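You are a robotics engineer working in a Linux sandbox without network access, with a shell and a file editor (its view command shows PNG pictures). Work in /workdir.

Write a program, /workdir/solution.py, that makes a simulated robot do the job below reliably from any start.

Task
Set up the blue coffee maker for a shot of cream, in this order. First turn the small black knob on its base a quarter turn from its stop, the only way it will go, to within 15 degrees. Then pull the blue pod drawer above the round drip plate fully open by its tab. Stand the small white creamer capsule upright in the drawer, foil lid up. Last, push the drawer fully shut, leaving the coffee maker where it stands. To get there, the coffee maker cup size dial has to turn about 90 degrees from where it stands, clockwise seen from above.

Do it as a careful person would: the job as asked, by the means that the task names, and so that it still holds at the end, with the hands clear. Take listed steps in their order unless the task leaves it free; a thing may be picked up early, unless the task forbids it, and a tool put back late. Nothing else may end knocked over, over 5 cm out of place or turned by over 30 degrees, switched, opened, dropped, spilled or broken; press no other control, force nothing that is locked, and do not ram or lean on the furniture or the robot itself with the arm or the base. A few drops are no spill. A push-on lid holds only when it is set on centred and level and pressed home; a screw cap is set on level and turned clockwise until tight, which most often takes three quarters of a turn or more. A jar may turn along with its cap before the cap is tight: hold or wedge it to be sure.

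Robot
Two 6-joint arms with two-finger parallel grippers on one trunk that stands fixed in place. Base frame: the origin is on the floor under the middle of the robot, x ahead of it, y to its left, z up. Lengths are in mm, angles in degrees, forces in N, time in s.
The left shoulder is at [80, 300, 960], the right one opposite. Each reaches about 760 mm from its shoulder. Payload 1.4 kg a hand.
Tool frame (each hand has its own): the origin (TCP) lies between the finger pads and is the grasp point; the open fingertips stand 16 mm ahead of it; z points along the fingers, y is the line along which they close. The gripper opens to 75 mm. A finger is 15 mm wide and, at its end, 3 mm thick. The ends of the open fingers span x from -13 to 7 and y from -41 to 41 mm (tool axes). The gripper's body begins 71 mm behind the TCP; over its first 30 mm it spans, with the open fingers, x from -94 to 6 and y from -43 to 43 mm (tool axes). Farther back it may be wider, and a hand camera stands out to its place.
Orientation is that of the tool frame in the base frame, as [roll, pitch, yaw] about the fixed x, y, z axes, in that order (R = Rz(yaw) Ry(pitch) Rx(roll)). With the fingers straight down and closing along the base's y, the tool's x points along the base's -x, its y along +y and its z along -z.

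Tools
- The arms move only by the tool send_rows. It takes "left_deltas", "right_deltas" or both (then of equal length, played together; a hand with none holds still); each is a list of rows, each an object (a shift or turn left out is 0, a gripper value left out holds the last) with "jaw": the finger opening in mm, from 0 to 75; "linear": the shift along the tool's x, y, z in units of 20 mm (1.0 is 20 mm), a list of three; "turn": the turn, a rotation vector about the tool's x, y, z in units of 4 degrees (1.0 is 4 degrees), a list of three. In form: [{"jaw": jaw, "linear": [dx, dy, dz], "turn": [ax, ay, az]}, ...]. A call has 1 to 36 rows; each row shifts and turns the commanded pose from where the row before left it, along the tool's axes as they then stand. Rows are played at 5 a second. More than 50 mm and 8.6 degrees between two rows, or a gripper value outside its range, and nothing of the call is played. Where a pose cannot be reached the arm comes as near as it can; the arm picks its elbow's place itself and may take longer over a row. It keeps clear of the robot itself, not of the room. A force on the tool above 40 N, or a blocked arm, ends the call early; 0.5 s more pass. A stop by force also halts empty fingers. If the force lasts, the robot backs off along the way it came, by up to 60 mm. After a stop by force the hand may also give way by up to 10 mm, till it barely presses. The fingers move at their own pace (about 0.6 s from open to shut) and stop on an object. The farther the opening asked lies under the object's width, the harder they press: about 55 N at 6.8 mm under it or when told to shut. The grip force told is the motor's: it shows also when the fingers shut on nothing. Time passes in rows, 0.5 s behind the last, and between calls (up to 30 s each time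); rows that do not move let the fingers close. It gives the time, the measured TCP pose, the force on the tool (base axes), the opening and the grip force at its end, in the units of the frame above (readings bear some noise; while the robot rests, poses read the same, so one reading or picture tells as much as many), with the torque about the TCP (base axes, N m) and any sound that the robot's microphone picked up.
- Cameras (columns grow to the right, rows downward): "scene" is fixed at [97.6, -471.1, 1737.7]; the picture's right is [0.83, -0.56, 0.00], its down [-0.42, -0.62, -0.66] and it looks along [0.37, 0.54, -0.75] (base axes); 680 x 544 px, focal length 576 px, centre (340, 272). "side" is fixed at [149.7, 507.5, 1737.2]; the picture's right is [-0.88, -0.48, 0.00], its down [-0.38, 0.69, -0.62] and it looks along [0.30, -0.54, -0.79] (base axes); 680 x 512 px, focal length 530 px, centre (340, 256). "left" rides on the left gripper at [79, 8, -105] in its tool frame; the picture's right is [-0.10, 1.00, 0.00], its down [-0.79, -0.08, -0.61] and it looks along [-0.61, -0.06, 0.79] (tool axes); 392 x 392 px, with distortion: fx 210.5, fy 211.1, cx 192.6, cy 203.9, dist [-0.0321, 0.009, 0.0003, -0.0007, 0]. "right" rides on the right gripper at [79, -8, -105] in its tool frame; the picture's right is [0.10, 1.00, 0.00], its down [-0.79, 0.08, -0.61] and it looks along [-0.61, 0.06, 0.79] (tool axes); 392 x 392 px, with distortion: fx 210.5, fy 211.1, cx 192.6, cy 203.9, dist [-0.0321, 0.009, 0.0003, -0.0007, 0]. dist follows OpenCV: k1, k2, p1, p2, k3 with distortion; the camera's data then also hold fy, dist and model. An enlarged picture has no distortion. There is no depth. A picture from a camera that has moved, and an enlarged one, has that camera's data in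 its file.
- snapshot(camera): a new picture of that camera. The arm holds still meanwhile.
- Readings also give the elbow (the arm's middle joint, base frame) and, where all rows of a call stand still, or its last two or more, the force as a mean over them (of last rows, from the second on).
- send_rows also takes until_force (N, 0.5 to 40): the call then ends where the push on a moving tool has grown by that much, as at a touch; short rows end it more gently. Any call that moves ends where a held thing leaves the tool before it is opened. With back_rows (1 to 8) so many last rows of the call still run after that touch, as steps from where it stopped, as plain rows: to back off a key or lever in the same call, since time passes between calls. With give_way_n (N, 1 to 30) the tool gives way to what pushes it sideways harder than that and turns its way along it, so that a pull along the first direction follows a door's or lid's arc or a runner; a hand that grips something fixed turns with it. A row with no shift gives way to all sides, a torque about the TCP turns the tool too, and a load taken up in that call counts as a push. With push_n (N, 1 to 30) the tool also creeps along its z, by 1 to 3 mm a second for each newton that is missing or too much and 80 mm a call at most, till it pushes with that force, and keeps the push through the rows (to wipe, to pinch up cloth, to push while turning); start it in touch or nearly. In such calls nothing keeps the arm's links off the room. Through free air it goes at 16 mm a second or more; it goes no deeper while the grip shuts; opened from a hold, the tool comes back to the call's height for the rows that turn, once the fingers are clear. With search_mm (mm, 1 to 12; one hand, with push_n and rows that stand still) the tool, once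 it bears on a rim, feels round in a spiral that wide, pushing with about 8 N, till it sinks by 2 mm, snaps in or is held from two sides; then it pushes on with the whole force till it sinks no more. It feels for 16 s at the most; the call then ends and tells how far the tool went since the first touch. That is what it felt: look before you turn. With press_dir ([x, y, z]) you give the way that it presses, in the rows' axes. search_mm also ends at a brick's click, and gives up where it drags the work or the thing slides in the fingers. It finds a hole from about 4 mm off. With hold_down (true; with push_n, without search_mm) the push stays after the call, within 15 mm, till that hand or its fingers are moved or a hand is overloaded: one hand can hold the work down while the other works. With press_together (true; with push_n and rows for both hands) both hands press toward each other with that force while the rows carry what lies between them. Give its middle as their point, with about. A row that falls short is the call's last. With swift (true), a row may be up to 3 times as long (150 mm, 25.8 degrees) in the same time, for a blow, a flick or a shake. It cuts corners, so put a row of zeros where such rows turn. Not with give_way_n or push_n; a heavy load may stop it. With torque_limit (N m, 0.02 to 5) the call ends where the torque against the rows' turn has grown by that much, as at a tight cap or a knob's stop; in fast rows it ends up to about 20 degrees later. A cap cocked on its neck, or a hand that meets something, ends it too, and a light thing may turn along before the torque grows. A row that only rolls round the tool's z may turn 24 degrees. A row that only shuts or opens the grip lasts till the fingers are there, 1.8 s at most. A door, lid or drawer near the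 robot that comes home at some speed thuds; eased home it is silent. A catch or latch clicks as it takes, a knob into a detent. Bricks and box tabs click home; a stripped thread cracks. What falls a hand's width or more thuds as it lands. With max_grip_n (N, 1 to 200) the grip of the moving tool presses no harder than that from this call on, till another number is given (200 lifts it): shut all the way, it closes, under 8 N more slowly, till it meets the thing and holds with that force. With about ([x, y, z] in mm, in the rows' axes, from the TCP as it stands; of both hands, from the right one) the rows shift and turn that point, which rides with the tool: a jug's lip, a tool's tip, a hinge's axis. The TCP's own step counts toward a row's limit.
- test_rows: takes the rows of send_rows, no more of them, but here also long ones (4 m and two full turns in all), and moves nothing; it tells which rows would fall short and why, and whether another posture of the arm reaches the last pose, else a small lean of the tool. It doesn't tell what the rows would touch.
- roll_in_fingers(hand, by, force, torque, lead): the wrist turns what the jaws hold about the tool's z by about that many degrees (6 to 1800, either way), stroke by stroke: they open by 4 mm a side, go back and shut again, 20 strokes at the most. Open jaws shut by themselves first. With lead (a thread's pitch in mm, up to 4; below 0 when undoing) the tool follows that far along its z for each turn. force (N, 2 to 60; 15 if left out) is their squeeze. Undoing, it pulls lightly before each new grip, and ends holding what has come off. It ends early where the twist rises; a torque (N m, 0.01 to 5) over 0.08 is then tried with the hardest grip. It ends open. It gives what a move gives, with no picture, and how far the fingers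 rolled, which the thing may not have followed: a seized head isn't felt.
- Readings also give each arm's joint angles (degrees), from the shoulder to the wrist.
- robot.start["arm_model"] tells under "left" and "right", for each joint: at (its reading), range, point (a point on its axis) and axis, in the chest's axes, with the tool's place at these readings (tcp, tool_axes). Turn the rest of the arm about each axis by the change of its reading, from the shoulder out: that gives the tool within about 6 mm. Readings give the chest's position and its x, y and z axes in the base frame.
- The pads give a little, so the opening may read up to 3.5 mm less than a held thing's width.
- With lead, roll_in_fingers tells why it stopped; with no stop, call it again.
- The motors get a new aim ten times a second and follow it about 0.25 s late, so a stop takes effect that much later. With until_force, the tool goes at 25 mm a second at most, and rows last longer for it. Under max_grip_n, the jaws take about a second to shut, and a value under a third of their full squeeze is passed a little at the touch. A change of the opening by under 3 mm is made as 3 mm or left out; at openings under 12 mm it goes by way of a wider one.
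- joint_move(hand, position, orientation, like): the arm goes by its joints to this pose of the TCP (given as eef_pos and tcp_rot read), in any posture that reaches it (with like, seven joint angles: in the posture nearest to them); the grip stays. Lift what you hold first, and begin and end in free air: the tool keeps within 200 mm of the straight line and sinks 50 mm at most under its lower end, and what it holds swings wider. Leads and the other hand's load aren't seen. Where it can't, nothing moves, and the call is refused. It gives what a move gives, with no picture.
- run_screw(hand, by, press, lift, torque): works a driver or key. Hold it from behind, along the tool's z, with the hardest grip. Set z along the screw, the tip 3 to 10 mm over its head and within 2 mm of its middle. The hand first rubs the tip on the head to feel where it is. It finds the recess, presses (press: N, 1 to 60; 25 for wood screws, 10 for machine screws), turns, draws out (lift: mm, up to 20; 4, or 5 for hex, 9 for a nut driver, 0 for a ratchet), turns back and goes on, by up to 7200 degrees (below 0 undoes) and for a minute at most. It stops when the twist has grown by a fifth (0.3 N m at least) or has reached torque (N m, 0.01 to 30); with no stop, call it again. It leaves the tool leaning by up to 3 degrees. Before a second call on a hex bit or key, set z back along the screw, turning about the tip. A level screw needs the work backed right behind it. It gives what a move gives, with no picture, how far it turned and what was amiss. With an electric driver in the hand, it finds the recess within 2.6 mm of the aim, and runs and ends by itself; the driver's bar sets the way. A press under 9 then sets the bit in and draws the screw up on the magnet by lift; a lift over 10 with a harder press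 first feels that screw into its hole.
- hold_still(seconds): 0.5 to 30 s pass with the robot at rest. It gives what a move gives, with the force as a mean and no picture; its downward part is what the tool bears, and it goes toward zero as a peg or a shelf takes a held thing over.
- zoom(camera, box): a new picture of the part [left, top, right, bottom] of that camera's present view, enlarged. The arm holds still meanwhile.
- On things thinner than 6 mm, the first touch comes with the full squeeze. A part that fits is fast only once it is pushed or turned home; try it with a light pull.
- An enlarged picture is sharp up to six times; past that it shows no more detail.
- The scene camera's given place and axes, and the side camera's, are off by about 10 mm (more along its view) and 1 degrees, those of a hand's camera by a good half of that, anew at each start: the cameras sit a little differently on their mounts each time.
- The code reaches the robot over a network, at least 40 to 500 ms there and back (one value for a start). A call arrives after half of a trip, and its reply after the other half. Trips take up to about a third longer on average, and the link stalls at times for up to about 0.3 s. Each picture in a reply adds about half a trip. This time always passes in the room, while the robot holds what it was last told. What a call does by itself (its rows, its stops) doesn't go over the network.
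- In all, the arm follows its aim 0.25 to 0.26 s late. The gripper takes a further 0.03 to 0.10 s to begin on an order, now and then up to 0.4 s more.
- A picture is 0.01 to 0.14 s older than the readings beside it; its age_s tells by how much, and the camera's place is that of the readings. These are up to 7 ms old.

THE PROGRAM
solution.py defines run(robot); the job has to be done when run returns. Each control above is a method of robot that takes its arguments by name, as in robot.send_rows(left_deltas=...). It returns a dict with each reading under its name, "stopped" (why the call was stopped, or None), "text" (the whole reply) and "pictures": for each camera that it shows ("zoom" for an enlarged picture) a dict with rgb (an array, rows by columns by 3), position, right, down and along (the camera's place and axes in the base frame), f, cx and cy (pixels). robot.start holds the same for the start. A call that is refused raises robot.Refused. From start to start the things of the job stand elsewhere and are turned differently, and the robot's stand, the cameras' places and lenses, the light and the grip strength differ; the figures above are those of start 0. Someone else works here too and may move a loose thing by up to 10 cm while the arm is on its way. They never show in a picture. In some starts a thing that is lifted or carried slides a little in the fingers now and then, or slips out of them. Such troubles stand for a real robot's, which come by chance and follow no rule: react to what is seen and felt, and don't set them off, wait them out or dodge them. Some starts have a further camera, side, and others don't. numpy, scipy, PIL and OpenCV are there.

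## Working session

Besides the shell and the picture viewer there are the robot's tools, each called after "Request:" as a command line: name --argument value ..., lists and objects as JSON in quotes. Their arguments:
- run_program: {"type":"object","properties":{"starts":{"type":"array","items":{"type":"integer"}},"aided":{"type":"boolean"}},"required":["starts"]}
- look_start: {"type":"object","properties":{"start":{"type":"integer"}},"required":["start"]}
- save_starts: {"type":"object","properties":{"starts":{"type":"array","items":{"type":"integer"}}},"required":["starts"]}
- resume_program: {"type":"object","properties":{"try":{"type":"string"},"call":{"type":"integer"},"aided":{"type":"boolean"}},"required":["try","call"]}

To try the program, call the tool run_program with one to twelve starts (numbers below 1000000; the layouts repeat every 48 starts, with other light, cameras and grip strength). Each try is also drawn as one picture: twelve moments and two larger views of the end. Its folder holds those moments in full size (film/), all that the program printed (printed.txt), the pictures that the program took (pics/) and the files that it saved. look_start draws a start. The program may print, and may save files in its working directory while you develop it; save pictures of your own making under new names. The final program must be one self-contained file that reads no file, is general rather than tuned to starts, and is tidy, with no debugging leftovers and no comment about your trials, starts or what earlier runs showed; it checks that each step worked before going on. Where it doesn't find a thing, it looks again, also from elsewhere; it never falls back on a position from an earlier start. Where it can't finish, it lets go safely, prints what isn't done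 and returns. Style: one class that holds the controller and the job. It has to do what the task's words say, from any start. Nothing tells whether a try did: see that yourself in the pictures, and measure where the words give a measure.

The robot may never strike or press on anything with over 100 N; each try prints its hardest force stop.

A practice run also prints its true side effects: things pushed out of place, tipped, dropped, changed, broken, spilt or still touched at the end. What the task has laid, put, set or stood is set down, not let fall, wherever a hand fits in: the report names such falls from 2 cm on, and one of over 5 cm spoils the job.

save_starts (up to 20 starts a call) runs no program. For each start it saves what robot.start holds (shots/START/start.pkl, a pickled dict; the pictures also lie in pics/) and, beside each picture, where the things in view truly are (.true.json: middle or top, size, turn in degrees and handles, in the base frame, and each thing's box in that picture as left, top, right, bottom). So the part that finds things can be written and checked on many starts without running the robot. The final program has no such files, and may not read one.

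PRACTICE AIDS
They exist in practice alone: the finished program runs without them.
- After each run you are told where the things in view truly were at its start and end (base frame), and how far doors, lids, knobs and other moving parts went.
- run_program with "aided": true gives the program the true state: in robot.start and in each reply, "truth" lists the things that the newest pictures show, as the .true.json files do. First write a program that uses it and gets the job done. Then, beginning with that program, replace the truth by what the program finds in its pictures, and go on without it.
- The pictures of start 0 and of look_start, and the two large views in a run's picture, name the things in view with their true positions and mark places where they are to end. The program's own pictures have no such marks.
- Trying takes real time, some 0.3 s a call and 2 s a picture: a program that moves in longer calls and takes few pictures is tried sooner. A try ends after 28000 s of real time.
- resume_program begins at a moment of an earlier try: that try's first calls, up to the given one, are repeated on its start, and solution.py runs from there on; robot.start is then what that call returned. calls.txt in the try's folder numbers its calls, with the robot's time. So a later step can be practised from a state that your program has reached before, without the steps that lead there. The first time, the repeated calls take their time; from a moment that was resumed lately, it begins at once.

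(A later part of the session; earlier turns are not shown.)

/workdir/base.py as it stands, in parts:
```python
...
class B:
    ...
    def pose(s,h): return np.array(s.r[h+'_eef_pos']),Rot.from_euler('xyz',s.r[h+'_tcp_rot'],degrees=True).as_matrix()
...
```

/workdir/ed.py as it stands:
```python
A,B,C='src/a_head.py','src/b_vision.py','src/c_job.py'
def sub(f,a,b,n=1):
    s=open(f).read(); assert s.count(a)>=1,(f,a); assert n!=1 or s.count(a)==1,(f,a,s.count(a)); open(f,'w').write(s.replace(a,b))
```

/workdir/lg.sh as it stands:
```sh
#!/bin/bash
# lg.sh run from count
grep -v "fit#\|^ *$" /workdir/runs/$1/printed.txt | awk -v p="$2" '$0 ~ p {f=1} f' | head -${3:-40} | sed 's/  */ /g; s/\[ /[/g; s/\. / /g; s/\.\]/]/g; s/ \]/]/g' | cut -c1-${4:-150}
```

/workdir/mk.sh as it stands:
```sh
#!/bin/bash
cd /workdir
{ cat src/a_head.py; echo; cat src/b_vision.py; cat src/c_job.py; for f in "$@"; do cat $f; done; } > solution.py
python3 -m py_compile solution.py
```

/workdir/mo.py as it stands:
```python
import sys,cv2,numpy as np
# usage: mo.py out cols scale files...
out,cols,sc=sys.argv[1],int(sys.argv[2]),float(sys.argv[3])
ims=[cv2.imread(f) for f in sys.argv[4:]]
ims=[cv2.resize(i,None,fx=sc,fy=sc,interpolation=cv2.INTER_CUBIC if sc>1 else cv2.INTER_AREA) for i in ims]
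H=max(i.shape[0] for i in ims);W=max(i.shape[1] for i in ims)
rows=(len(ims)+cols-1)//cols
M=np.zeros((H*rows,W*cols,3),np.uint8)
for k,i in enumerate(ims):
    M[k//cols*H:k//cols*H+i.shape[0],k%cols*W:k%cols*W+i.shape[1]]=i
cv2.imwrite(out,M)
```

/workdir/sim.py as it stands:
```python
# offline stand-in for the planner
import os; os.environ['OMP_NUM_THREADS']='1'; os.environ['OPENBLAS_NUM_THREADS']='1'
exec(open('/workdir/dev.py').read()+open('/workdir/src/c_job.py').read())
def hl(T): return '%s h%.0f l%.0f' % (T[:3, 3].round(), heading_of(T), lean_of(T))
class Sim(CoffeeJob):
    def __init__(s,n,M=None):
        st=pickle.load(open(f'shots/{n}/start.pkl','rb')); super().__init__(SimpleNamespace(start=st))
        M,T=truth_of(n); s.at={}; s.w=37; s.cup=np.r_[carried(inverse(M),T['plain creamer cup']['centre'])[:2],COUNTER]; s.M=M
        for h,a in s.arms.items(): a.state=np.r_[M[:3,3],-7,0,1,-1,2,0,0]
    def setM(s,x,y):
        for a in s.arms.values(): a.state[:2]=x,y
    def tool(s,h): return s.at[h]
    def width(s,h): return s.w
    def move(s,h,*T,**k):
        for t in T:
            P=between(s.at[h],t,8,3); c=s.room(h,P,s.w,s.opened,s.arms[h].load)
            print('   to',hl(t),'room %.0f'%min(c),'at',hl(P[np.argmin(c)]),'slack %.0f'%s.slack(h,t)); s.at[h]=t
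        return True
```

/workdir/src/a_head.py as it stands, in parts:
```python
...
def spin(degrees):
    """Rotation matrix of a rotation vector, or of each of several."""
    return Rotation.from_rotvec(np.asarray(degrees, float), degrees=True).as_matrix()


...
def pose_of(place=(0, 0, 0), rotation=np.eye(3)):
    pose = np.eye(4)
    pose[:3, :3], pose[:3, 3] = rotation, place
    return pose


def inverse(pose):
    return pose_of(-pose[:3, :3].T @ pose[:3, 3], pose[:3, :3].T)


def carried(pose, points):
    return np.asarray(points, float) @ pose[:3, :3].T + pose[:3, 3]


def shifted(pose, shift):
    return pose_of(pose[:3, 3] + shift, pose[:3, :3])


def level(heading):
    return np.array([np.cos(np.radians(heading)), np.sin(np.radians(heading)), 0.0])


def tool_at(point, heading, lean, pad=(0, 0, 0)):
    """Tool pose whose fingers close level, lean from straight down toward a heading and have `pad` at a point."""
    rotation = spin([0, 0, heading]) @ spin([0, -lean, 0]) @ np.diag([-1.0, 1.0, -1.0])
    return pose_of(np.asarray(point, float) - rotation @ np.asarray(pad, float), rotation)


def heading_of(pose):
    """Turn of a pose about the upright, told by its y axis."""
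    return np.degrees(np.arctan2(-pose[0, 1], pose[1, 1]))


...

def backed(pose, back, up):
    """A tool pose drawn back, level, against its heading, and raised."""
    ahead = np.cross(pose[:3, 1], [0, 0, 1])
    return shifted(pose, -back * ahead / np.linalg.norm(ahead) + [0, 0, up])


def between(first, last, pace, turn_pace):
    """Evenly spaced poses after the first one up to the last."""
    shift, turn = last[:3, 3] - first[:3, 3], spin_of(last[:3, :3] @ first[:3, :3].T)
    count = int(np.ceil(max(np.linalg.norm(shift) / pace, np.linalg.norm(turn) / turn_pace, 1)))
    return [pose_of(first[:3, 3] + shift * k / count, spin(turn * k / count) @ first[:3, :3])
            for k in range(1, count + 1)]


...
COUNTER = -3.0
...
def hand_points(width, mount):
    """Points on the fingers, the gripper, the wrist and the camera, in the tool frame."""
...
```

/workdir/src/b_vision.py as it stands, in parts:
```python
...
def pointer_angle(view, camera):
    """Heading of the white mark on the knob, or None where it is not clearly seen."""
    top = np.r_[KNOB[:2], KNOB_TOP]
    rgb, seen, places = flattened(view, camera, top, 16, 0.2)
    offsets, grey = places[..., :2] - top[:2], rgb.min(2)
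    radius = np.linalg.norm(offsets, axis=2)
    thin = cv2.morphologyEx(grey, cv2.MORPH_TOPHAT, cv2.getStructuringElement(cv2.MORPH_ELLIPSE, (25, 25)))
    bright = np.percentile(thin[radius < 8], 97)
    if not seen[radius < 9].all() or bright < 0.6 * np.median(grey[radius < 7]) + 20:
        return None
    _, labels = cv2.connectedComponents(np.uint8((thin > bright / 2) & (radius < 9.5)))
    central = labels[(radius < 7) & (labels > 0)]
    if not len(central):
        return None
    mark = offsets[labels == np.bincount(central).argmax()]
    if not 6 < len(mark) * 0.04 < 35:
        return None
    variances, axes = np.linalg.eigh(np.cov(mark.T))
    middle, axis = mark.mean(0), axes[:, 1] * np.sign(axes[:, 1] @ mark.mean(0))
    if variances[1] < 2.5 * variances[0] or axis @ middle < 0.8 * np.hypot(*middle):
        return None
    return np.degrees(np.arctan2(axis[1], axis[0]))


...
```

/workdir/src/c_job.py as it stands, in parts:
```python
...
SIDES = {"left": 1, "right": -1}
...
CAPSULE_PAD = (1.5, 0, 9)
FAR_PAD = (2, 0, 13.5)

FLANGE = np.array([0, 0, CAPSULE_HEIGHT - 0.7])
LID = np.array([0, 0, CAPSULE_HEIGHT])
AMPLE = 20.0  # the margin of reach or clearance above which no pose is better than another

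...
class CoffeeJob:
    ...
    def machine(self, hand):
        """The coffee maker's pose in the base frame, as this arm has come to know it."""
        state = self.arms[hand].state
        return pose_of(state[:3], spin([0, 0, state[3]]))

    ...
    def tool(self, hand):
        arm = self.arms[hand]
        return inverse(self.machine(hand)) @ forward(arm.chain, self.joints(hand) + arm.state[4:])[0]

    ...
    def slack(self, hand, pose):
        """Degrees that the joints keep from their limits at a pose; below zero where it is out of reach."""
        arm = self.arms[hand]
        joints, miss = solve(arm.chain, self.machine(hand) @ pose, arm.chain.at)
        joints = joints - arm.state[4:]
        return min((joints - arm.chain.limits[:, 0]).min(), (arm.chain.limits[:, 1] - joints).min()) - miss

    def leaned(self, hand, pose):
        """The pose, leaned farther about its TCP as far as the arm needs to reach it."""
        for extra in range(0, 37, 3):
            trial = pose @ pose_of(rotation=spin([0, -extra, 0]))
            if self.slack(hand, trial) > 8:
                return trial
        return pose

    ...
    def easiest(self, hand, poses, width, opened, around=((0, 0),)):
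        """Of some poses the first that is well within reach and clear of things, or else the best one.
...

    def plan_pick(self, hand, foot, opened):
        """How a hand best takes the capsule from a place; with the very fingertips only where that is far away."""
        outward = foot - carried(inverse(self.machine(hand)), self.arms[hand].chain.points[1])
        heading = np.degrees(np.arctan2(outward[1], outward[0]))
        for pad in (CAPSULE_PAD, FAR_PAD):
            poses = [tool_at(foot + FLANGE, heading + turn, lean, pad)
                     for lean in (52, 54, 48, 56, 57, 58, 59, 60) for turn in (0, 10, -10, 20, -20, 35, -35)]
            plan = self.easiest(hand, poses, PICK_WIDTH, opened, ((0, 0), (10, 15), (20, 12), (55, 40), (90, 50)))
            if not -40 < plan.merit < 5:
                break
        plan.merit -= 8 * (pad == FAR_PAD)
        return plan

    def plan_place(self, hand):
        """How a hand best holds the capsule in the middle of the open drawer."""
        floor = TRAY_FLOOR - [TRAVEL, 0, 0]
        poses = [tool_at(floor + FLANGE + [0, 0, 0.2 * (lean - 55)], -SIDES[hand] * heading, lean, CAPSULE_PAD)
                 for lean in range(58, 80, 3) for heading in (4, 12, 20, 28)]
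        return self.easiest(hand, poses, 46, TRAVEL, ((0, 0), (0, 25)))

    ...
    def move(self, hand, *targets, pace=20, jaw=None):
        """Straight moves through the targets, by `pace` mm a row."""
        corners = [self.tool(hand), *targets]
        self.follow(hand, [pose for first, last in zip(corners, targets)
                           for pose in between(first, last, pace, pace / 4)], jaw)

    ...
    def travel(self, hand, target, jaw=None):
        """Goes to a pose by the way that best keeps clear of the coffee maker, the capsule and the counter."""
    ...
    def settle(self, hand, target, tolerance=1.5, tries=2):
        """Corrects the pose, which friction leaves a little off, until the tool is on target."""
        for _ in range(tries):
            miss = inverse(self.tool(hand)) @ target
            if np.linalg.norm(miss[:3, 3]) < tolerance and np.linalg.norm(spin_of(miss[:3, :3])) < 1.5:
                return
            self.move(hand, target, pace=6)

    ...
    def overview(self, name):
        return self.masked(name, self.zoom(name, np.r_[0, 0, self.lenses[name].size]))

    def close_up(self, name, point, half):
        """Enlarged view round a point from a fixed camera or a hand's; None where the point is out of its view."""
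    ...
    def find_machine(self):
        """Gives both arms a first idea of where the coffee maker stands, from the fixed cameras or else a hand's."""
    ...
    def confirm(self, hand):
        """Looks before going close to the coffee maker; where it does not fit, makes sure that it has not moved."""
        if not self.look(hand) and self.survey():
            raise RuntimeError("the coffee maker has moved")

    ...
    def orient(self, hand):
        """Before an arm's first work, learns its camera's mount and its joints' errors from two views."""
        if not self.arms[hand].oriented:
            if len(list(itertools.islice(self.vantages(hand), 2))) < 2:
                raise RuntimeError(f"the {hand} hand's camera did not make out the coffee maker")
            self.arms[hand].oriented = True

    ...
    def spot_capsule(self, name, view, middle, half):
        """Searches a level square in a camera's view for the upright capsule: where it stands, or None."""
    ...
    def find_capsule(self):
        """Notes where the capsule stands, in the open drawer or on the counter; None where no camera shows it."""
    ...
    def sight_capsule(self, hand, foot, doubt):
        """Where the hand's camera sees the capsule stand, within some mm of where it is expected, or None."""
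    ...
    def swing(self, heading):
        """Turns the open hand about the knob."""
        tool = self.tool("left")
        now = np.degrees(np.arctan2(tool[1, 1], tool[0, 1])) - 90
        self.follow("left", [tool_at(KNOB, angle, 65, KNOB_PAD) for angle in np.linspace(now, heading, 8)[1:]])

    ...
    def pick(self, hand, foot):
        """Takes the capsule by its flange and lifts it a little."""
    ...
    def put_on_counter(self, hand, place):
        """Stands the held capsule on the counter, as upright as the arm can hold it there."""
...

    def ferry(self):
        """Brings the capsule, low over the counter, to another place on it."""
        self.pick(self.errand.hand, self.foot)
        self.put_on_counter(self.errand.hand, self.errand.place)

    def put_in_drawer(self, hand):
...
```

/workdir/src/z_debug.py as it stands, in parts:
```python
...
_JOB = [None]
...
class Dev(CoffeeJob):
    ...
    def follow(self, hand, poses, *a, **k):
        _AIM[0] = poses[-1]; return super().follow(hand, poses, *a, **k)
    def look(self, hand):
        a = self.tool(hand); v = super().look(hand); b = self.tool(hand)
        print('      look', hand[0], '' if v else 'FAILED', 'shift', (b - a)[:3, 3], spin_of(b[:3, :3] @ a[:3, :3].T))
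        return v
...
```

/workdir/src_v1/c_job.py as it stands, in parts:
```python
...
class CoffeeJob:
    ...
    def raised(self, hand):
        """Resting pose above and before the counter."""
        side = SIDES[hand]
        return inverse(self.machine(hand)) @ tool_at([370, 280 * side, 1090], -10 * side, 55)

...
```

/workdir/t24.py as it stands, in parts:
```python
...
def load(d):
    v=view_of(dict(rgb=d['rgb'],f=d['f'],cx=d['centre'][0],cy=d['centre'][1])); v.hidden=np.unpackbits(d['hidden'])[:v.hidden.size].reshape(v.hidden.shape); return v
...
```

```bash
cd /workdir && cat dev.py | head -30; sed -i 's/lean_of(T))/180-tilt_of(T))/' sim.py; cat > t30.py <<'EOF'
exec(open('sim.py').read())
s=Sim(26); s.setM(641,104); h='right'; arm=s.arms[h]
sh=carried(inverse(s.machine(h)),arm.chain.points[1]); print(sh)
for roll in (0,30,45,60,75,90,-45,-60,-90):
    o=''
    for lean in range(56,82,3):
        best=None
        for R in range(660,780,5):
            lid=np.r_[sh[:2],21]+R*level(15)
            T=tool_at(lid,15,lean)@pose_of(rotation=spin([0,0,roll]))
            P=carried(T,hand_points(0,arm.given)); k=np.argmin(P[:400,2]+0*P[:400,0]); 
            tip=carried(T,np.array([[x,y,16] for x in (-4,7) for y in (-3,3)])); tip=tip[np.argmin(tip[:,2])]
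            T=shifted(T,lid-tip)
            if s.slack(h,T)>0: best=R; c=(carried(T,hand_points(0,arm.given))[:,2]-COUNTER).min()
        o+=' %d:%s/%.0f'%(lean,best,c)
    print(roll,o)
EOF
python3 t30.py
```

```text
exec(open('/workdir/src/a_head.py').read()+open('/workdir/src/b_vision.py').read())
import pickle,json,glob,time,sys
np.set_printoptions(precision=1,suppress=True,linewidth=170)
def truth_of(s):
    T={}
    for f in glob.glob(f'/workdir/shots/{s%48}/pics/*.true.json'):
        for t in json.load(open(f))['things']: T[t['name']]=t
    R=spin([0,0,-7]); M=pose_of(np.array(T['coffee maker cup size dial']['centre'])-R@[-77,36,44],R)
    return M,T
def overlay(view,model,camera,scale=1,extra=None):
    im=np.clip(view.rgb,0,255).astype(np.uint8)[...,::-1].copy()
    im[view.hidden>0]=im[view.hidden>0]*0.7+np.array([0,0,50])
    im=cv2.resize(im,None,fx=scale,fy=scale,interpolation=cv2.INTER_CUBIC)
    p,n,o,s=find_edges(view,model,camera,3)
    for q,oo,ss in zip(project(view,camera,p),o,s):
        c=(0,255,0) if ss>0.5 and abs(oo)<1.6 else (0,0,255)
        cv2.circle(im,tuple(int(x) for x in (q+0.5)*scale),1,c,-1)
    return im
def montage(ims,cols,out):
    H=max(i.shape[0] for i in ims);W=max(i.shape[1] for i in ims)
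    M=np.zeros((H*((len(ims)+cols-1)//cols),W*cols,3),np.uint8)
    for k,i in enumerate(ims): M[k//cols*H:k//cols*H+i.shape[0],k%cols*W:k%cols*W+i.shape[1]]=i
    cv2.imwrite(out,M)
[-507.6 -469.2    7. ]Traceback (most recent call last):
  File "/workdir/t30.py", line 15, in <module>
    o+=' %d:%s/%.0f'%(lean,best,c)
                                ^
NameError: name 'c' is not defined
```

```bash
cd /workdir && sed -i 's/arm.chain.points\[1\]/arm.chain.points[0]/; s/range(660,780,5)/range(620,790,4)/; s/best=None/best=None; c=0/' t30.py && python3 t30.py; python3 - <<'EOF'
exec(open('/workdir/sim.py').read())
s=Sim(26); c=s.arms['right'].chain; print(c.points,c.axes,c.limits,c.at,c.tool)
EOF
```

```text
[-527.4 -471.7  -33.9]
0  56:676/18 59:688/10 62:704/2 65:716/-6 68:728/-14 71:736/-22 74:748/-30 77:756/-37 80:764/-45
30  56:680/22 59:692/14 62:708/6 65:720/-2 68:728/-10 71:740/-17 74:748/-25 77:760/-33 80:768/-40
45  56:688/24 59:700/23 62:712/15 65:724/8 68:732/-0 71:744/-8 74:752/-15 77:760/-23 80:768/-30
60  56:696/24 59:708/24 62:720/24 65:728/22 68:740/14 71:748/7 74:756/-0 77:764/-7 80:772/-15
75  56:704/24 59:716/24 62:728/24 65:736/22 68:748/17 71:756/12 74:764/7 77:768/2 80:776/-3
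90  56:716/24 59:728/24 62:736/24 65:744/20 68:756/15 71:760/10 74:768/5 77:776/-0 80:780/-5
-45  56:688/24 59:700/24 62:712/24 65:724/19 68:732/12 71:744/4 74:752/-3 77:760/-10 80:768/-18
-60  56:696/24 59:708/24 62:720/24 65:728/24 68:740/21 71:748/16 74:756/11 77:764/6 80:772/1
-90  56:716/24 59:728/24 62:736/24 65:744/20 68:756/15 71:760/10 74:768/5 77:776/-0 80:780/-5
[[  60.  -299.9  919.1]
 [  80.  -299.8  960. ]
 [ 199.1 -299.6 1195.6]
 [ 441.1 -299.1 1124.3]
 [ 480.5 -299.  1050.3]
 [ 440.9 -299.3 1015. ]] [[ 0.  0.  1.]
 [-0.  1.  0.]
 [-0.  1.  0.]
 [-0.  1.  0.]
 [-1. -0.  0.]
 [-0. -0. -1.]] [[-148.  173.]
 [ -88.  118.]
 [  24.  175.]
 [ -88.   88.]
 [   2.  178.]
 [-118.  118.]] [ 0.1 26.8 93.3 60.  90.3 -0.3] [[  -1.    -0.    -0.   396.6]
 [  -0.     1.    -0.  -300.4]
 [   0.    -0.    -1.   884.1]
 [   0.     0.     0.     1. ]]
```

```bash
cd /workdir && cat > src/x4.py <<'EOF'

def run(robot):
    job = _JOB[0] = Dev(robot); h = 'right'; arm = job.arms[h]
    job.find_machine(); job.find_capsule(); out = []
    def truth():
        t = [t for t in robot.snapshot(camera='scene')['truth'] if 'creamer' in t['name']]
        return t and (t[0]['centre'], t[0].get('turn'))
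    out.append(str(truth()))
    job.orient(h); foot = job.foot
    for k, (roll, lean, depth, dist) in enumerate(((-60, 68, 3, -40), (-60, 68, 3, 40), (-60, 70, 6, 40), (90, 68, 4, -40))):
        o = foot - carried(inverse(job.machine(h)), arm.chain.points[0]); hd = np.degrees(np.arctan2(o[1], o[0]))
        job.foot = foot
        if k == 0:
            job.travel(h, tool_at(foot + LID + [0, 0, 40] - 60 * level(hd), hd, 60), 58); job.look(h)
            foot = job.sight_capsule(h, foot, 10)
            if foot is None: break
        R = (tool_at((0, 0, 0), hd, lean) @ pose_of(rotation=spin([0, 0, roll])))[:3, :3]
        tips = np.array([[x, y, 16] for x in (-4, 7) for y in (-3, 3)]) @ R.T; tip = tips[np.argmin(tips[:, 2])]
        job.move(h, pose_of(foot + LID - tip + [0, 0, 30] - 25 * level(hd), R), pace=8, jaw=0); job.look(h)
        f = job.sight_capsule(h, foot, 8); foot = foot if f is None else f
        touch = pose_of(foot + LID - tip - 5 * np.sign(dist) * level(hd), R)
        job.move(h, shifted(touch, [0, 0, 8]), pace=5); job.settle(h, shifted(touch, [0, 0, 8]), 2, 1)
        press = shifted(touch, [0, 0, -depth])
        job.move(h, press, pace=2)
        print('   tip rel lid', job.tool(h)[:3, 3] + job.tool(h)[:3, :3] @ R.T @ tip - foot - LID)
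        for n in job.fixed:
            v = job.close_up(n, foot + LID, 70)
            if v is not None: cv2.imwrite('drag%d_a_%s.png' % (k, n), v.raw[..., ::-1])
        job.follow(h, between(press, shifted(press, dist * level(hd)), 3, 1))
        print('   tip rel lid', job.tool(h)[:3, 3] + job.tool(h)[:3, :3] @ R.T @ tip - foot - LID)
        for n in job.fixed:
            v = job.close_up(n, foot + LID + dist / 2 * level(hd), 70)
            if v is not None: cv2.imwrite('drag%d_b_%s.png' % (k, n), v.raw[..., ::-1])
        job.move(h, shifted(job.tool(h), np.array([0, 0, 15])), pace=4)
        job.move(h, shifted(job.tool(h), np.array([0, 0, 25]) - 50 * level(hd)), pace=8)
        out.append('%s -> %s' % ((roll, lean, depth, dist), truth()))
        f = job.spot_capsule(h, job.overview(h), foot, 90)
        if f is None: out.append('not seen'); break
        foot = f
    print((' ' * 1499 + '\n') * 2); print('\n'.join(out))
EOF
./mk.sh src/z_debug.py src/x4.py
```

```text
(no output)
```

Request:
run_program --starts '[203]' --aided true

```text
start 203: the program ran to its end; ended at 127 s after 79 calls; force stops 0; side effects: none; picture: runs/025_start203/film.png
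truly, at the start (base frame, mm): coffee maker cup size dial middle [669.0, 49.0, 997.0], turned to 0.0 degrees (shut 0.0, open 120.0); coffee maker pod drawer middle [710.0, 8.0, 1119.0], slid to 0.0 (shut 0.0, open 95.0); plain creamer cup middle [703.0, -125.0, 962.0], turned -85.0 degrees; sideboard drawer middle [681.0, 205.0, 804.0], slid to 0.0 (shut 0.0, open 254.0); mug middle [689.0, 450.0, 1002.0], turned 0.0 degrees; silicone bar mat middle [725.0, 225.0, 951.0], turned 0.0 degrees; coffee maker brew button middle [659.0, -24.0, 989.0], slid to -0.0 (shut 0.0, open 3.0); mug middle [795.0, 332.0, 1001.0], turned -75.0 degrees
truly, at the end (base frame, mm): coffee maker cup size dial middle [669.0, 49.0, 997.0], turned to 0.0 degrees (shut 0.0, open 120.0); coffee maker pod drawer middle [710.0, 8.0, 1119.0], slid to 0.0 (shut 0.0, open 95.0); plain creamer cup middle [697.0, -122.0, 962.0], turned -90.0 degrees; inside of the coffee maker pod drawer top [730.0, 6.0, 1111.0], turned -97.0 degrees; coffee maker brew button middle [659.0, -24.0, 989.0], slid to -0.0 (shut 0.0, open 3.0); coffee maker middle [741.0, 4.0, 1088.0], turned -97.0 degrees; coffee maker water lid middle [733.0, 5.0, 1229.0], turned to -0.0 degrees (shut 0.0, open 100.0); sideboard drawer middle [681.0, 205.0, 804.0], slid to 0.0 (shut 0.0, open 254.0); coffee maker cord middle [900.0, -11.0, 957.0]; mug middle [689.0, 450.0, 1002.0], turned 0.0 degrees; silicone bar mat middle [725.0, 225.0, 951.0], turned 0.0 degrees; coffee maker plug middle [964.0, 10.0, 1000.0], turned -90.0 degrees; mug middle [795.0, 332.0, 1001.0], turned -75.0 degrees
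truly, parts that move: coffee maker cup size dial turns from 0 (shut) to 120 (open) degrees: 0 at the start, 0 to 0 on the way, 0 at the end; coffee maker pod drawer slides from 0 (shut) to 95 (open) mm: 0 at the start, 0 to 0 on the way, 0 at the end; sideboard drawer slides from 0 (shut) to 254 (open) mm: 0 at the start, 0 to 0 on the way, 0 at the end; coffee maker brew button slides from 0 (shut) to 3 (open) mm: -0 at the start, -0 to -0 on the way, -0 at the end; coffee maker water lid turns from 0 (shut) to 100 (open) degrees: -0 at the start, -0 to -0 on the way, -0 at the end
                                                                                                                                                                                                                                                                                                                                                                                                                                                                                                                                                                                                                                                                                                                                                                                          
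                                                                                                                                                                                                                                                                                                                                                                                                                                                                                                                                                                                                                                                                                                                                                                                                                                                                                                                                                                                                                                                                                                                                                                                                                                                                                                                                                                                                                                                                                                                                                           

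([703.0, -125.0, 962.0], None)
(-60, 68, 3, -40) -> ([692.0, -129.0, 962.0], None)
(-60, 68, 3, 40) -> ([701.0, -126.0, 962.0], None)
(-60, 70, 6, 40) -> ([711.0, -122.0, 962.0], None)
(90, 68, 4, -40) -> ([697.0, -122.0, 962.0], None)
```

```bash
cd /workdir && ./lg.sh 025_start203 "sight_capsule" 60 190; python3 mo.py /tmp/m.png 4 0.7 $(ls runs/025_start203/drag*_scene.png)
```

```text
>> sight_capsule right 10 -> [-25.1 -134.2 -2.1]
t33.9 run r n31 [-62.3 -142.5 59] h56.4 l67.6 r-53.1 miss [-0.8 2 -4.5] e [0 0.2 0.3 -0.2 -0.2 -0.3] el82 F [-2 -2 0] w 0.0 45.8 
 look r shift [-0.1 -0.2 -1.1] [-0.2 0.3 -0.1]
>> sight_capsule right 8 -> [-25 -134.6 -1.9]
t37.8 run r n7 [-33.6 -132.5 41.8] h55.9 l68.0 r-53.4 miss [0.1 0.8 -0] e [-0.2 0.6 -0.3 0.2 -0.2 -0.3] el73 F [-12 -5 -1] w 0.0 46.6 
t39.9 run r n6 [-32.3 -134.1 33.2] h55.0 l68.4 r-53.6 miss [1.3 -0.9 2.4] e [-0.1 0.7 0.6 -0.1 0.3 -0] el74 F [4 4 2] w 0.0 45.9 
 tip rel lid [6 1.1 -0.5]
t44.7 run r n14 [-68.8 -149.4 31.2] h55.4 l68.3 r-53.8 miss [1.8 -0.7 0.4] e [0.2 -0.9 0.8 -0.1 0.1 0.5] el90 F [9 2 0] w 0.0 46.1 
 tip rel lid [-30.4 -14.3 -2.5]
t47.5 run r n4 [-68.6 -149.4 45.6] h55.2 l68.2 r-53.6 miss [0.2 0 -0.5] e [0.2 -1 -0.4 0.3 0.1 0.2] el88 F [0 -0 -3] w 0.0 46.6 
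t49.8 run r n7 [-114.7 -169.7 71.1] h54.9 l68.4 r-53.7 miss [0 -1 0.4] e [0.3 -0.9 0.2 0.7 0.4 0.2] el101 F [6 2 0] w 0.0 45.7 
>> spot_capsule right 90 -> [-34.6 -139.9 -1.6]
t53.8 run r n7 [-71.6 -151.9 61.5] h54.7 l68.0 r-53.4 miss [-0.5 -2 -2.6] e [-0.1 0.7 -1.2 1.3 -0.1 0.1] el86 F [-10 -2 -2] w 0.0 45.9 
 look r shift [-0.9 3 0.5] [-0 -0.1 0.3]
>> sight_capsule right 8 -> [-35.4 -140.1 -1.9]
t57.4 run r n6 [-52.2 -142 44.1] h55.0 l68.1 r-53.4 miss [1.2 0.4 2.3] e [-0.1 0.7 -0.2 -0.7 -0.1 -0.3] el81 F [-7 -2 -0] w 0.0 46.3 
t58.5 settle r n1 [-53.9 -140.7 41.2] h55.1 l68.1 r-53.4 miss [-0.5 1.7 -0.6] e [0 0.2 0.3 -0.3 0.3 -0.3] el82 F [6 1 2] w 0.0 45.7 
t60.5 run r n6 [-52.1 -143 33.3] h54.4 l68.4 r-53.7 miss [1.2 -0.6 2.5] e [-0.1 0.7 0.6 -0.1 -0.1 -0.3] el83 F [-0 -0 1] w 0.0 46.2 
 tip rel lid [-3.3 -2.5 -0.4]
t65.3 run r n14 [-16.5 -126.4 31.6] h55.0 l68.0 r-53.4 miss [-0.2 1 0.8] e [-0.3 0.6 -0.2 0.2 -0.4 -0.4] el66 F [-6 -2 0] w 0.0 45.9 
 tip rel lid [32.3 14.2 -2.2]
t68.0 run r n4 [-16.1 -126.2 43.2] h55.7 l67.5 r-53.1 miss [0.4 0.1 -3.4] e [-0.3 -1.1 0.1 -0.3 -0.5 -0.4] el63 F [0 -0 -2] w 0.0 45.9 
t70.4 run r n7 [-62.6 -144.7 70] h55.4 l67.7 r-53.4 miss [-0.2 0.4 1.8] e [0 -1 0.5 -0.3 0 0.3] el81 F [9 3 1] w 0.0 45.5 
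>> spot_capsule right 90 -> [-23.8 -129.9 -1.7]
t73.3 run r n2 [-59.9 -139.8 65] h52.7 l70.1 r-54.4 miss [0.8 0.3 1.5] e [0.2 0.6 0.9 -0.6 -0 0.1] el83 F [4 1 2] w 0.0 46.3 
 look r shift [0.8 -2.1 -1.1] [-0 0.1 -0.3]
>> sight_capsule right 8 -> [-26.3 -134.9 -1.9]
t76.9 run r n6 [-44.4 -136.6 42.6] h52.8 l70.0 r-54.4 miss [0.3 0.9 1.3] e [-0.2 0.6 -0.1 -0.9 -0.4 -0.4] el80 F [-10 -3 -0] w 0.0 46.3 
t79.4 run r n8 [-43.6 -136.2 31.6] h52.3 l70.7 r-54.8 miss [1 1.3 4.4] e [-0.2 0.8 0.6 -0.2 -0.1 -0.3] el82 F [0 0 2] w 0.0 46.1 
 tip rel lid [-3.5 -0.5 -1.5]
t84.2 run r n14 [-7.1 -120.7 30] h52.3 l70.5 r-54.7 miss [0.5 1.6 2.7] e [-0.4 0.7 -0.1 0.5 -0.6 -0.3] el64 F [-8 -2 -0] w 0.0 45.5 
 tip rel lid [33 14.9 -3.2]
t86.9 run r n4 [-7.2 -120.6 38.6] h53.5 l69.8 r-54.5 miss [-0.2 0.2 -6.4] e [-0.3 -1.1 -0.6 0.4 -0.2 -0.1] el62 F [0 0 -3] w 0.0 45.7 
t89.2 run r n7 [-53 -138.7 63.3] h53.4 l69.8 r-54.5 miss [0.5 0.8 -0.3] e [0.1 -1.3 0.8 -0.4 0.2 0.2] el80 F [7 2 -1] w 0.0 45.9 
>> spot_capsule right 90 -> [-16.3 -130.4 -1.7]
t109.0 run r n76 [-49.7 -149.5 57.4] h-67.9 l67.7 r67.7 miss [-0.1 1.8 -3.6] e [-0.3 -1.1 0.6 -0.3 -0.3 0.3] el84 F [1 1 -1] w 0.0 45.9 
 look r shift [0.2 0.1 0.7] [0.6 0.1 -0.1]
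>> sight_capsule right 8 -> [-17.1 -130.1 -2.8]
t113.4 run r n7 [-22.4 -139.3 38.3] h-69.3 l67.9 r67.9 miss [0.2 0.5 0.3] e [0.1 0.6 -0.3 0.1 0.2 -0.7] el76 F [-7 -2 -0] w 0.0 46.2 
t115.6 run r n7 [-21.1 -140.9 27.7] h-68.7 l68.1 r68.1 miss [1.5 -1 1.8] e [-0 0.5 0.9 -0.6 -0.3 -0.6] el77 F [-6 -1 1] w 0.0 45.9 
 tip rel lid [6.2 0.8 -2.2]
t120.3 run r n14 [-58.3 -152.9 26.7] h-67.7 l68.5 r68.5 miss [1.4 1.8 0.7] e [-0.3 -1 1.1 -0.1 -0.3 -0.4] el92 F [6 1 -1] w 0.0 46.0 
 tip rel lid [-31 -11.2 -3.1]
t123.0 run r n4 [-57.5 -153 42.1] h-67.4 l68.4 r68.4 miss [0.8 -0.1 0.4] e [-0.3 -1.1 -0 -0 -0.4 -0.3] el90 F [0 1 -2] w 0.0 46.0 
t125.3 run r n7 [-103.2 -169.8 71] h-67.6 l68.8 r68.8 miss [0.7 1.8 3.9] e [-0.5 -1 0.8 -0.2 -0.8 -0.5] el103 F [8 2 -0] w 0.0 46.4 
>> spot_capsule right 90 -> [-33.1 -132.1 -3]
([703.0, -125.0, 962.0], None)
(-60, 68, 3, -40) -> ([692.0, -129.0, 962.0], None)
(-60, 68, 3, 40) -> ([701.0, -126.0, 962.0], None)
(-60, 70, 6, 40) -> ([711.0, -122.0, 962.0], None)
(90, 68, 4, -40) -> ([697.0, -122.0, 962.0], None)
```

View /tmp/m.png

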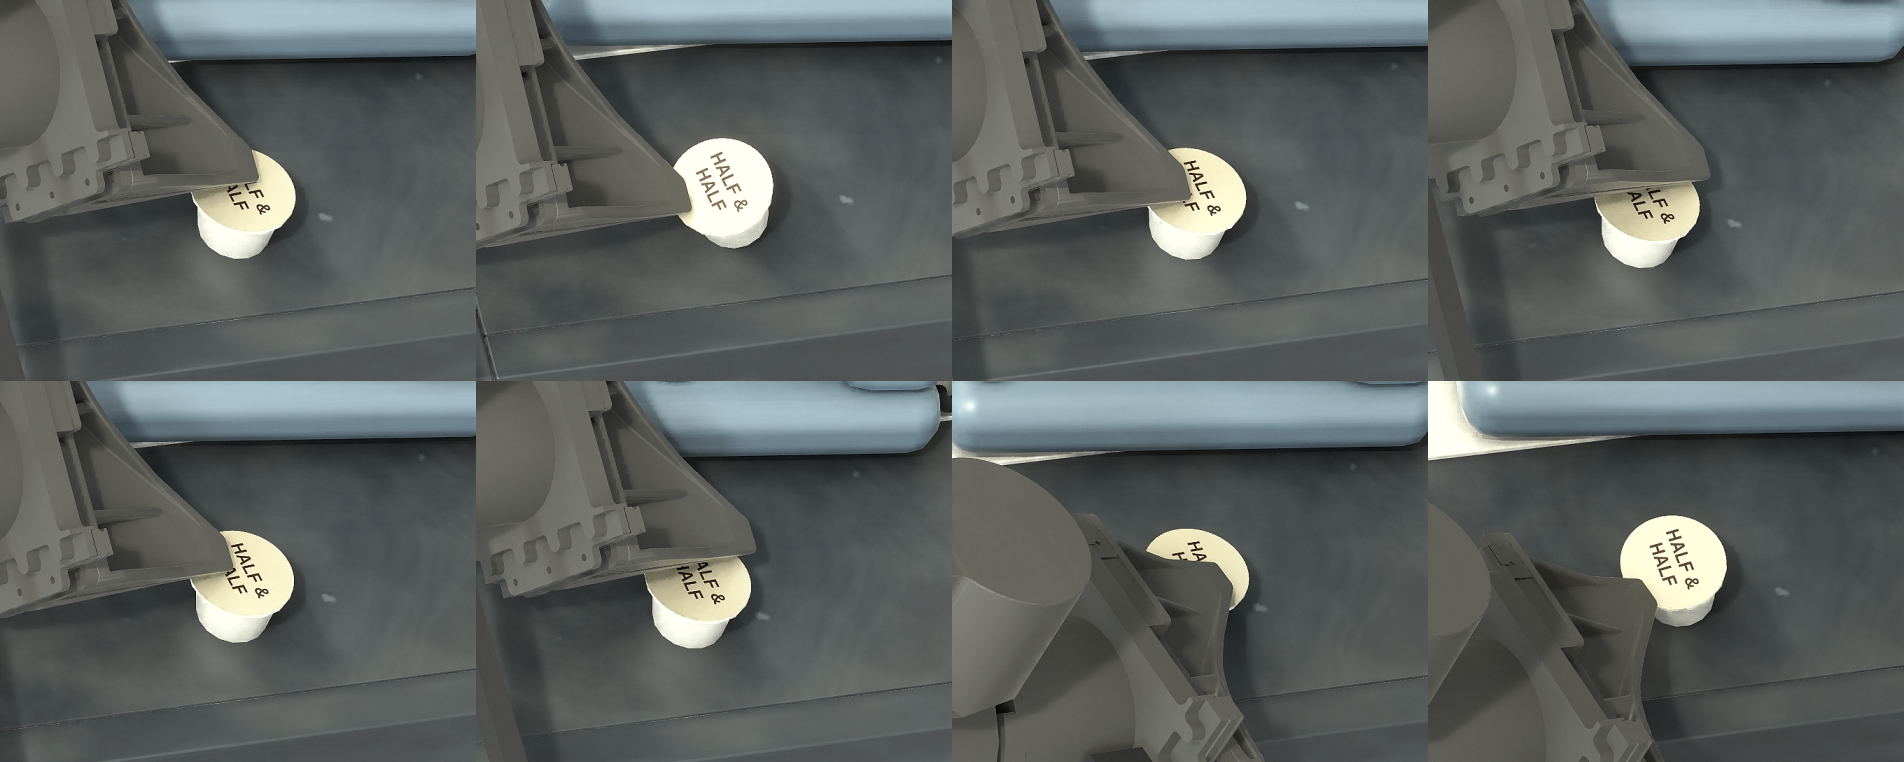

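```bash
cd /workdir && python3 - <<'EOF'
exec(open('ed.py').read())
X='src/x4.py'
sub(X,"return t and (t[0]['centre'], t[0].get('turn'))","return t and np.array(t[0]['centre'])")
sub(X,"((-60, 68, 3, -40), (-60, 68, 3, 40), (-60, 70, 6, 40), (90, 68, 4, -40))","((-60, 68, 3, -28), (-60, 68, 8, -28), (-30, 60, 4, 28), (0, 57, 4, 28), (0, 57, 4, -28))")
sub(X,"- 5 * np.sign(dist)","- 11 * np.sign(dist)")
sub(X,"""        job.follow(h, between(press, shifted(press, dist * level(hd)), 3, 1))
""","""        c0 = truth(); line = []
        for p in between(press, shifted(press, dist * level(hd)), 4.1, 1):
            job.follow(h, [p]); c = truth() - c0; t = job.tool(h)[:3, 3] + job.tool(h)[:3, :3] @ R.T @ tip - foot - LID
            line.append('%.0f/%.1f:%.0f/%.0f' % (t @ level(hd), t[2], c @ level(hd - 7), c[2]))
        out.append(' '.join(line))
""")
EOF
./mk.sh src/z_debug.py src/x4.py
```

```text
(no output)
```

Request:
run_program --starts '[203]' --aided true

```text
start 203: the program ran to its end; ended at 151 s after 137 calls; force stops 0; side effects: none; picture: runs/026_start203/film.png
truly, at the start (base frame, mm): coffee maker cup size dial middle [669.0, 49.0, 997.0], turned to 0.0 degrees (shut 0.0, open 120.0); coffee maker pod drawer middle [710.0, 8.0, 1119.0], slid to 0.0 (shut 0.0, open 95.0); plain creamer cup middle [703.0, -125.0, 962.0], turned -85.0 degrees; sideboard drawer middle [681.0, 205.0, 804.0], slid to 0.0 (shut 0.0, open 254.0); mug middle [689.0, 450.0, 1002.0], turned 0.0 degrees; silicone bar mat middle [725.0, 225.0, 951.0], turned 0.0 degrees; coffee maker brew button middle [659.0, -24.0, 989.0], slid to -0.0 (shut 0.0, open 3.0); mug middle [795.0, 332.0, 1001.0], turned -75.0 degrees
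truly, at the end (base frame, mm): coffee maker cup size dial middle [669.0, 49.0, 997.0], turned to 0.0 degrees (shut 0.0, open 120.0); coffee maker pod drawer middle [710.0, 8.0, 1119.0], slid to 0.0 (shut 0.0, open 95.0); plain creamer cup middle [677.0, -134.0, 962.0], turned -86.0 degrees; inside of the coffee maker pod drawer top [730.0, 6.0, 1111.0], turned -97.0 degrees; coffee maker brew button middle [659.0, -24.0, 989.0], slid to -0.0 (shut 0.0, open 3.0); coffee maker middle [741.0, 4.0, 1088.0], turned -97.0 degrees; coffee maker water lid middle [733.0, 5.0, 1229.0], turned to -0.0 degrees (shut 0.0, open 100.0); coffee maker cord middle [900.0, -11.0, 957.0]; sideboard drawer middle [681.0, 205.0, 804.0], slid to 0.0 (shut 0.0, open 254.0); mug middle [689.0, 450.0, 1002.0], turned 0.0 degrees; silicone bar mat middle [725.0, 225.0, 951.0], turned 0.0 degrees; coffee maker plug middle [964.0, 10.0, 1000.0], turned -90.0 degrees; mug middle [795.0, 332.0, 1001.0], turned -75.0 degrees
truly, parts that move: coffee maker cup size dial turns from 0 (shut) to 120 (open) degrees: 0 at the start, 0 to 0 on the way, 0 at the end; coffee maker pod drawer slides from 0 (shut) to 95 (open) mm: 0 at the start, 0 to 0 on the way, 0 at the end; sideboard drawer slides from 0 (shut) to 254 (open) mm: 0 at the start, 0 to 0 on the way, 0 at the end; coffee maker brew button slides from 0 (shut) to 3 (open) mm: -0 at the start, -0 to -0 on the way, -0 at the end; coffee maker water lid turns from 0 (shut) to 100 (open) degrees: -0 at the start, -0 to -0 on the way, -0 at the end
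                                                                                                                                                                                                                                                                                                                                                                                                                                                                             
                                                                                                                                                                                                                                                                                                                                                                                                                                                                                                                                                                                                                                                                                                                                                                                                                                                                                                                                                                                                                                                                                                                                                                                                                                                                                                                                                                                                                                                                                                                                                           

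[ 703. -125.  962.]
10/-0.3:-1/0 5/-0.4:-2/0 0/-0.1:-3/0 -4/-0.9:-4/0 -8/-0.5:-5/0 -12/-0.1:-6/0 -16/-0.5:-8/0
(-60, 68, 3, -28) -> [ 696. -128.  962.]
11/0.3:-1/-1 6/-0.1:-4/-1 1/-0.2:-9/-1 -2/0.1:-12/-1 -6/0.1:-16/-1 -10/-0.1:-19/-1 -14/-0.1:-22/-1
(-60, 68, 8, -28) -> [ 676. -135.  962.]
-5/-0.5:0/0 -1/-0.3:0/0 3/-0.3:0/0 7/-0.4:0/0 10/-0.8:0/0 15/-0.5:0/0 19/-1.0:1/1
(-30, 60, 4, 28) -> [ 676. -135.  962.]
-5/0.1:0/0 -1/0.1:0/0 5/0.5:0/0 8/0.2:0/0 12/0.4:0/0 16/0.2:1/1 21/-1.0:4/3
(0, 57, 4, 28) -> [ 677. -134.  962.]
not seen
```

Request:
save_starts --starts '[44]'

```text
shots/44: start.pkl, pics/000_scene.true.json, pics/000_right.true.json, pics/000_left.true.json, pics/000_side.true.json
```

```bash
cd /workdir && python3 - <<'EOF'
exec(open('ed.py').read())
sub(A,'''def tool_at(point, heading, lean, pad=(0, 0, 0)):
    """Tool pose whose fingers close level, lean from straight down toward a heading and have `pad` at a point."""
    rotation = spin([0, 0, heading]) @ spin([0, -lean, 0]) @ np.diag([-1.0, 1.0, -1.0])
''','''def tool_at(point, heading, lean, pad=(0, 0, 0), roll=0):
    """Tool pose whose fingers lean from straight down toward a heading and have `pad` at a point.

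    Without roll they close level, and the hand's camera hangs below them.
    """
    rotation = spin([0, 0, heading]) @ spin([0, -lean, 0]) @ np.diag([-1.0, 1.0, -1.0]) @ spin([0, 0, roll])
''')
sub(A,'''def backed(pose, back, up):
    """A tool pose drawn back, level, against its heading, and raised."""
    ahead = np.cross(pose[:3, 1], [0, 0, 1])
    return shifted(pose, -back * ahead / np.linalg.norm(ahead) + [0, 0, up])
''','''def bearing(vector):
    return np.degrees(np.arctan2(vector[1], vector[0]))


def backed(pose, back, up):
    """A leaning tool pose drawn back, level, against its heading, and raised."""
    return shifted(pose, -back * level(bearing(pose[:3, 2])) + [0, 0, up])
''')
sub(B,"    return np.degrees(np.arctan2(axis[1], axis[0]))\n","    return bearing(axis)\n")
sub(C,'''        for extra in range(0, 37, 3):
            trial = pose @ pose_of(rotation=spin([0, -extra, 0]))
''','''        for extra in range(0, 37, 3):
            trial = pose_of(pose[:3, 3], spin(extra * level(bearing(pose[:3, 2]) - 90)) @ pose[:3, :3])
''')
sub(C,'''        outward = foot - carried(inverse(self.machine(hand)), self.arms[hand].chain.points[1])
        heading = np.degrees(np.arctan2(outward[1], outward[0]))
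        for pad in''','''        heading = self.outward(hand, foot)
        for pad in''')
sub(C,'''    def plan_pick(self, hand, foot, opened):
''','''    def outward(self, hand, place):
        """Heading from an arm's shoulder to a place."""
        return bearing(place - carried(inverse(self.machine(hand)), self.arms[hand].chain.points[1]))

    def plan_pick(self, hand, foot, opened):
''')
sub(C,'''    def plan_place(self, hand):
''','''    def plan_drag(self, hand, foot):
        """How the shut fingertips best bear on the far half of the lid. Rolled on its side, the hand reaches farthest."""
        heading = self.outward(hand, foot)
        poses = [tool_at(foot + LID + LID_PLAY * level(heading), heading + turn, lean, TIP_CORNER, roll)
                 for lean in range(62, 77, 2) for roll in (-65, 65, -80, 80) for turn in (0, 12, -12)]
        return self.easiest(hand, poses, 0, self.opened, ((0, 0), (22, -3), (35, 30)))

    def plan_place(self, hand):
''')
sub(C,'''FAR_PAD = (2, 0, 13.5)
''','''FAR_PAD = (2, 0, 13.5)
TIP_CORNER = (7, 0, 16)
''')
sub(C,'''AMPLE = 20.0 ''','''LID_PLAY = 10.0  # how far from the lid's middle a finger may press without tipping the capsule
AMPLE = 20.0 ''')
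sub(C,'''        tool = self.tool("left")
        now = np.degrees(np.arctan2(tool[1, 1], tool[0, 1])) - 90
        self.follow(''','''        now = heading_of(self.tool("left"))
        self.follow(''')
sub(C,'''    def ferry(self):
        """Brings the capsule, low over the counter, to another place on it."""
        self.pick(self.errand.hand, self.foot)
        self.put_on_counter(self.errand.hand, self.errand.place)
''','''    def drag(self, hand):
        """Draws the capsule toward the arm, in short strokes with the fingertips on its lid, until it can be gripped."""
        self.orient(hand)
        outward = level(self.outward(hand, self.foot))
        hold = shifted(self.plan_drag(hand, self.foot).pose, -self.foot)
        self.travel(hand, backed(shifted(hold, self.foot), 35, 30), 0)
        for _ in range(8):
            self.confirm(hand)
            self.foot = self.sight_capsule(hand, self.foot, 10)
            if self.foot is None:
                raise RuntimeError("the capsule is not where it was seen")
            if self.plan_pick(hand, self.foot, self.opened).merit > 5:
                return
            above = shifted(hold, self.foot + [0, 0, 9])
            self.move(hand, above, pace=5)
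            self.settle(hand, above, 2, 1)
            tip = carried(self.tool(hand), TIP_CORNER) - self.foot - LID
            if np.linalg.norm(tip[:2]) > LID_PLAY + 3 or tip @ outward < -2:
                raise RuntimeError(f"the {hand} hand does not get to the capsule")
            pressed, stroke = shifted(self.tool(hand), [0, 0, -tip[2] - 6]), -(tip @ outward + LID_PLAY + 3) * outward
            self.move(hand, pressed, shifted(pressed, stroke), shifted(pressed, stroke + [0, 0, 20]), pace=3)
            self.foot = self.foot + 0.6 * stroke
            self.move(hand, backed(shifted(hold, self.foot), 35, 30), pace=6)

    def ferry(self):
        """Brings the capsule, low over the counter or on it, to a better place."""
        hand = self.errand.hand
        if self.plan_pick(hand, self.foot, self.opened).merit < -9:
            return self.drag(hand)
        self.pick(hand, self.foot)
        self.put_on_counter(hand, self.errand.place)
''')
EOF
sed -i 's/^_QUIET = .*/_QUIET = "turn_dial open_drawer shut_drawer load_capsule ferry drag".split()/' src/z_debug.py
cat > t31.py <<'EOF'
exec(open('sim.py').read())
s=Sim(26)
mx,my=int(sys.argv[1]),int(sys.argv[2]); s.setM(mx,my); op=int(sys.argv[3]); s.opened=op
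xs=range(-140,141,20)
print('M',mx,my,'opened',op); print('     '+''.join('%8d'%x for x in xs))
for y in (-88,-100,-130,-170,-210):
    o='%4d '%y
    for x in xs:
        f=np.array([x,y,COUNTER],float)
        m={h:s.plan_pick(h,f,op).merit for h in (SIDES if x<-20 else ['right'])}; h=max(m,key=m.get)
        o+='%s%3.0f'%(h[0],max(m[h],-99))
        o+=('/%-3.0f'%s.plan_drag(h,f).merit) if m[h]<-9 else '    '
    print(o)
EOF
for a in "641 104 0" "691 54 0" "691 104 95" "741 4 0"; do python3 t31.py $a > /tmp/t31_$(echo $a | tr ' ' _).txt & done; wait; cat /tmp/t31_*.txt
```

```text
M 641 104 opened 0
         -140    -120    -100     -80     -60     -40     -20       0      20      40      60      80     100     120     140
 -88 r 25    r 25    r 25    r 25    r 23    r 17    r  9    r  4    r  0    r -7    r-16/25 r-24/21 r-34/17 r-45/6  r-51/-5 
-100 r 25    r 25    r 25    r 25    r 21    r 22    r 23    r 17    r 11    r  7    r -7    r-20/21 r-31/19 r-41/12 r-47/1  
-130 r 25    r 25    r 25    r 25    r 25    r 25    r 25    r 25    r 20    r 12    r  7    r -7    r-21/23 r-32/19 r-44/11 
-170 r 25    r 25    r 25    r 25    r 25    r 25    r 25    r 25    r 25    r 22    r 14    r  8    r -7    r-21/23 r-33/18 
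-210 r 25    r 25    r 25    r 25    r 25    r 25    r 25    r 25    r 25    r 25    r 22    r 13    r  7    r -7    r-23/21 
M 691 104 opened 95
         -140    -120    -100     -80     -60     -40     -20       0      20      40      60      80     100     120     140
 -88 r 21    r 25    r 20    r 20    r  5    r  4    r -5    r-11/24 r-21/23 r-31/18 r-42/12 r-47/1  r-59/-13r-71/-28r-84/-44
-100 r 22    r 22    r 22    r 21    r 20    r 18    r 10    r -3    r-17/21 r-27/22 r-38/14 r-43/5  r-55/-8 r-67/-23r-80/-39
-130 r 25    r 25    r 25    r 25    r 25    r 24    r 18    r  9    r -3    r-18/21 r-28/22 r-39/13 r-45/2  r-57/-11r-70/-27
-170 r 25    r 25    r 25    r 25    r 25    r 25    r 25    r 18    r 11    r -3    r-17/21 r-28/22 r-40/13 r-46/1  r-58/-12
-210 r 25    r 25    r 25    r 25    r 25    r 25    r 25    r 25    r 18    r 11    r -3    r-18/26 r-30/22 r-42/12 r-48/-0 
M 691 54 opened 0
         -140    -120    -100     -80     -60     -40     -20       0      20      40      60      80     100     120     140
 -88 r 25    r 25    r 25    r 23    r 14    r  8    r -1    r -3    r-11/25 r-19/24 r-29/18 r-41/12 r-46/1  r-59/-13r-72/-29
-100 r 25    r 25    r 25    r 21    r 23    r 20    r 18    r 11    r -1    r-15/23 r-26/22 r-37/14 r-43/4  r-55/-8 r-68/-24
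-130 r 25    r 25    r 25    r 25    r 25    r 25    r 25    r 18    r 11    r -3    r-18/27 r-29/22 r-41/12 r-47/1  r-59/-14
-170 r 25    r 25    r 25    r 25    r 25    r 25    r 25    r 25    r 18    r  8    r -5    r-20/25 r-31/20 r-43/11 r-50/-5 
-210 r 25    r 25    r 25    r 25    r 25    r 25    r 25    r 25    r 23    r 15    r  8    r -7    r-23/20 r-35/17 r-41/6  
M 741 4 opened 0
         -140    -120    -100     -80     -60     -40     -20       0      20      40      60      80     100     120     140
 -88 r 25    r 25    r 25    r 14    r -3    r -6    r-10/26 r-17/22 r-26/21 r-38/8  r-44/2  r-56/-15r-70/-26r-83/-43r-98/-60
-100 r 25    r 25    r 25    r 24    r 18    r 11    r  0    r-10/24 r-23/23 r-35/14 r-41/6  r-53/-6 r-66/-22r-80/-39r-94/-56
-130 r 25    r 25    r 25    r 25    r 25    r 18    r 11    r -3    r-17/21 r-28/22 r-40/12 r-46/1  r-59/-13r-73/-30r-87/-47
-170 r 25    r 25    r 25    r 25    r 25    r 25    r 18    r  9    r -4    r-20/24 r-32/19 r-44/11 r-51/-5 r-64/-19r-78/-37
-210 r 25    r 25    r 25    r 25    r 25    r 25    r 22    r 12    r  0    r-13/25 r-25/23 r-37/16 r-44/5  r-57/-11r-71/-28
```

```bash
cd /workdir && cat > src/y_e.py <<'EOF'
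class _R:
    def __init__(s, robot, st): s._r, s.start, s.Refused = robot, st, robot.Refused
    def __getattr__(s, n): return getattr(s._r, n)
def run(robot):
    st = pickle.load(open('/workdir/shots/44/start.pkl', 'rb'))
    for h in SIDES:
        r = robot.joint_move(hand=h, position=list(np.array(st[h + '_eef_pos']) + [0, 0, 0]), orientation=list(st[h + '_tcp_rot']))
    job = _JOB[0] = Dev(_R(robot, st)); job.reading = r; job.turned = 90.0
    try: job.run()
    finally: print((' ' * 1499 + '\n') * 2); print(_ERR)
EOF
./mk.sh src/z_debug.py src/y_e.py
```

```text
(no output)
```

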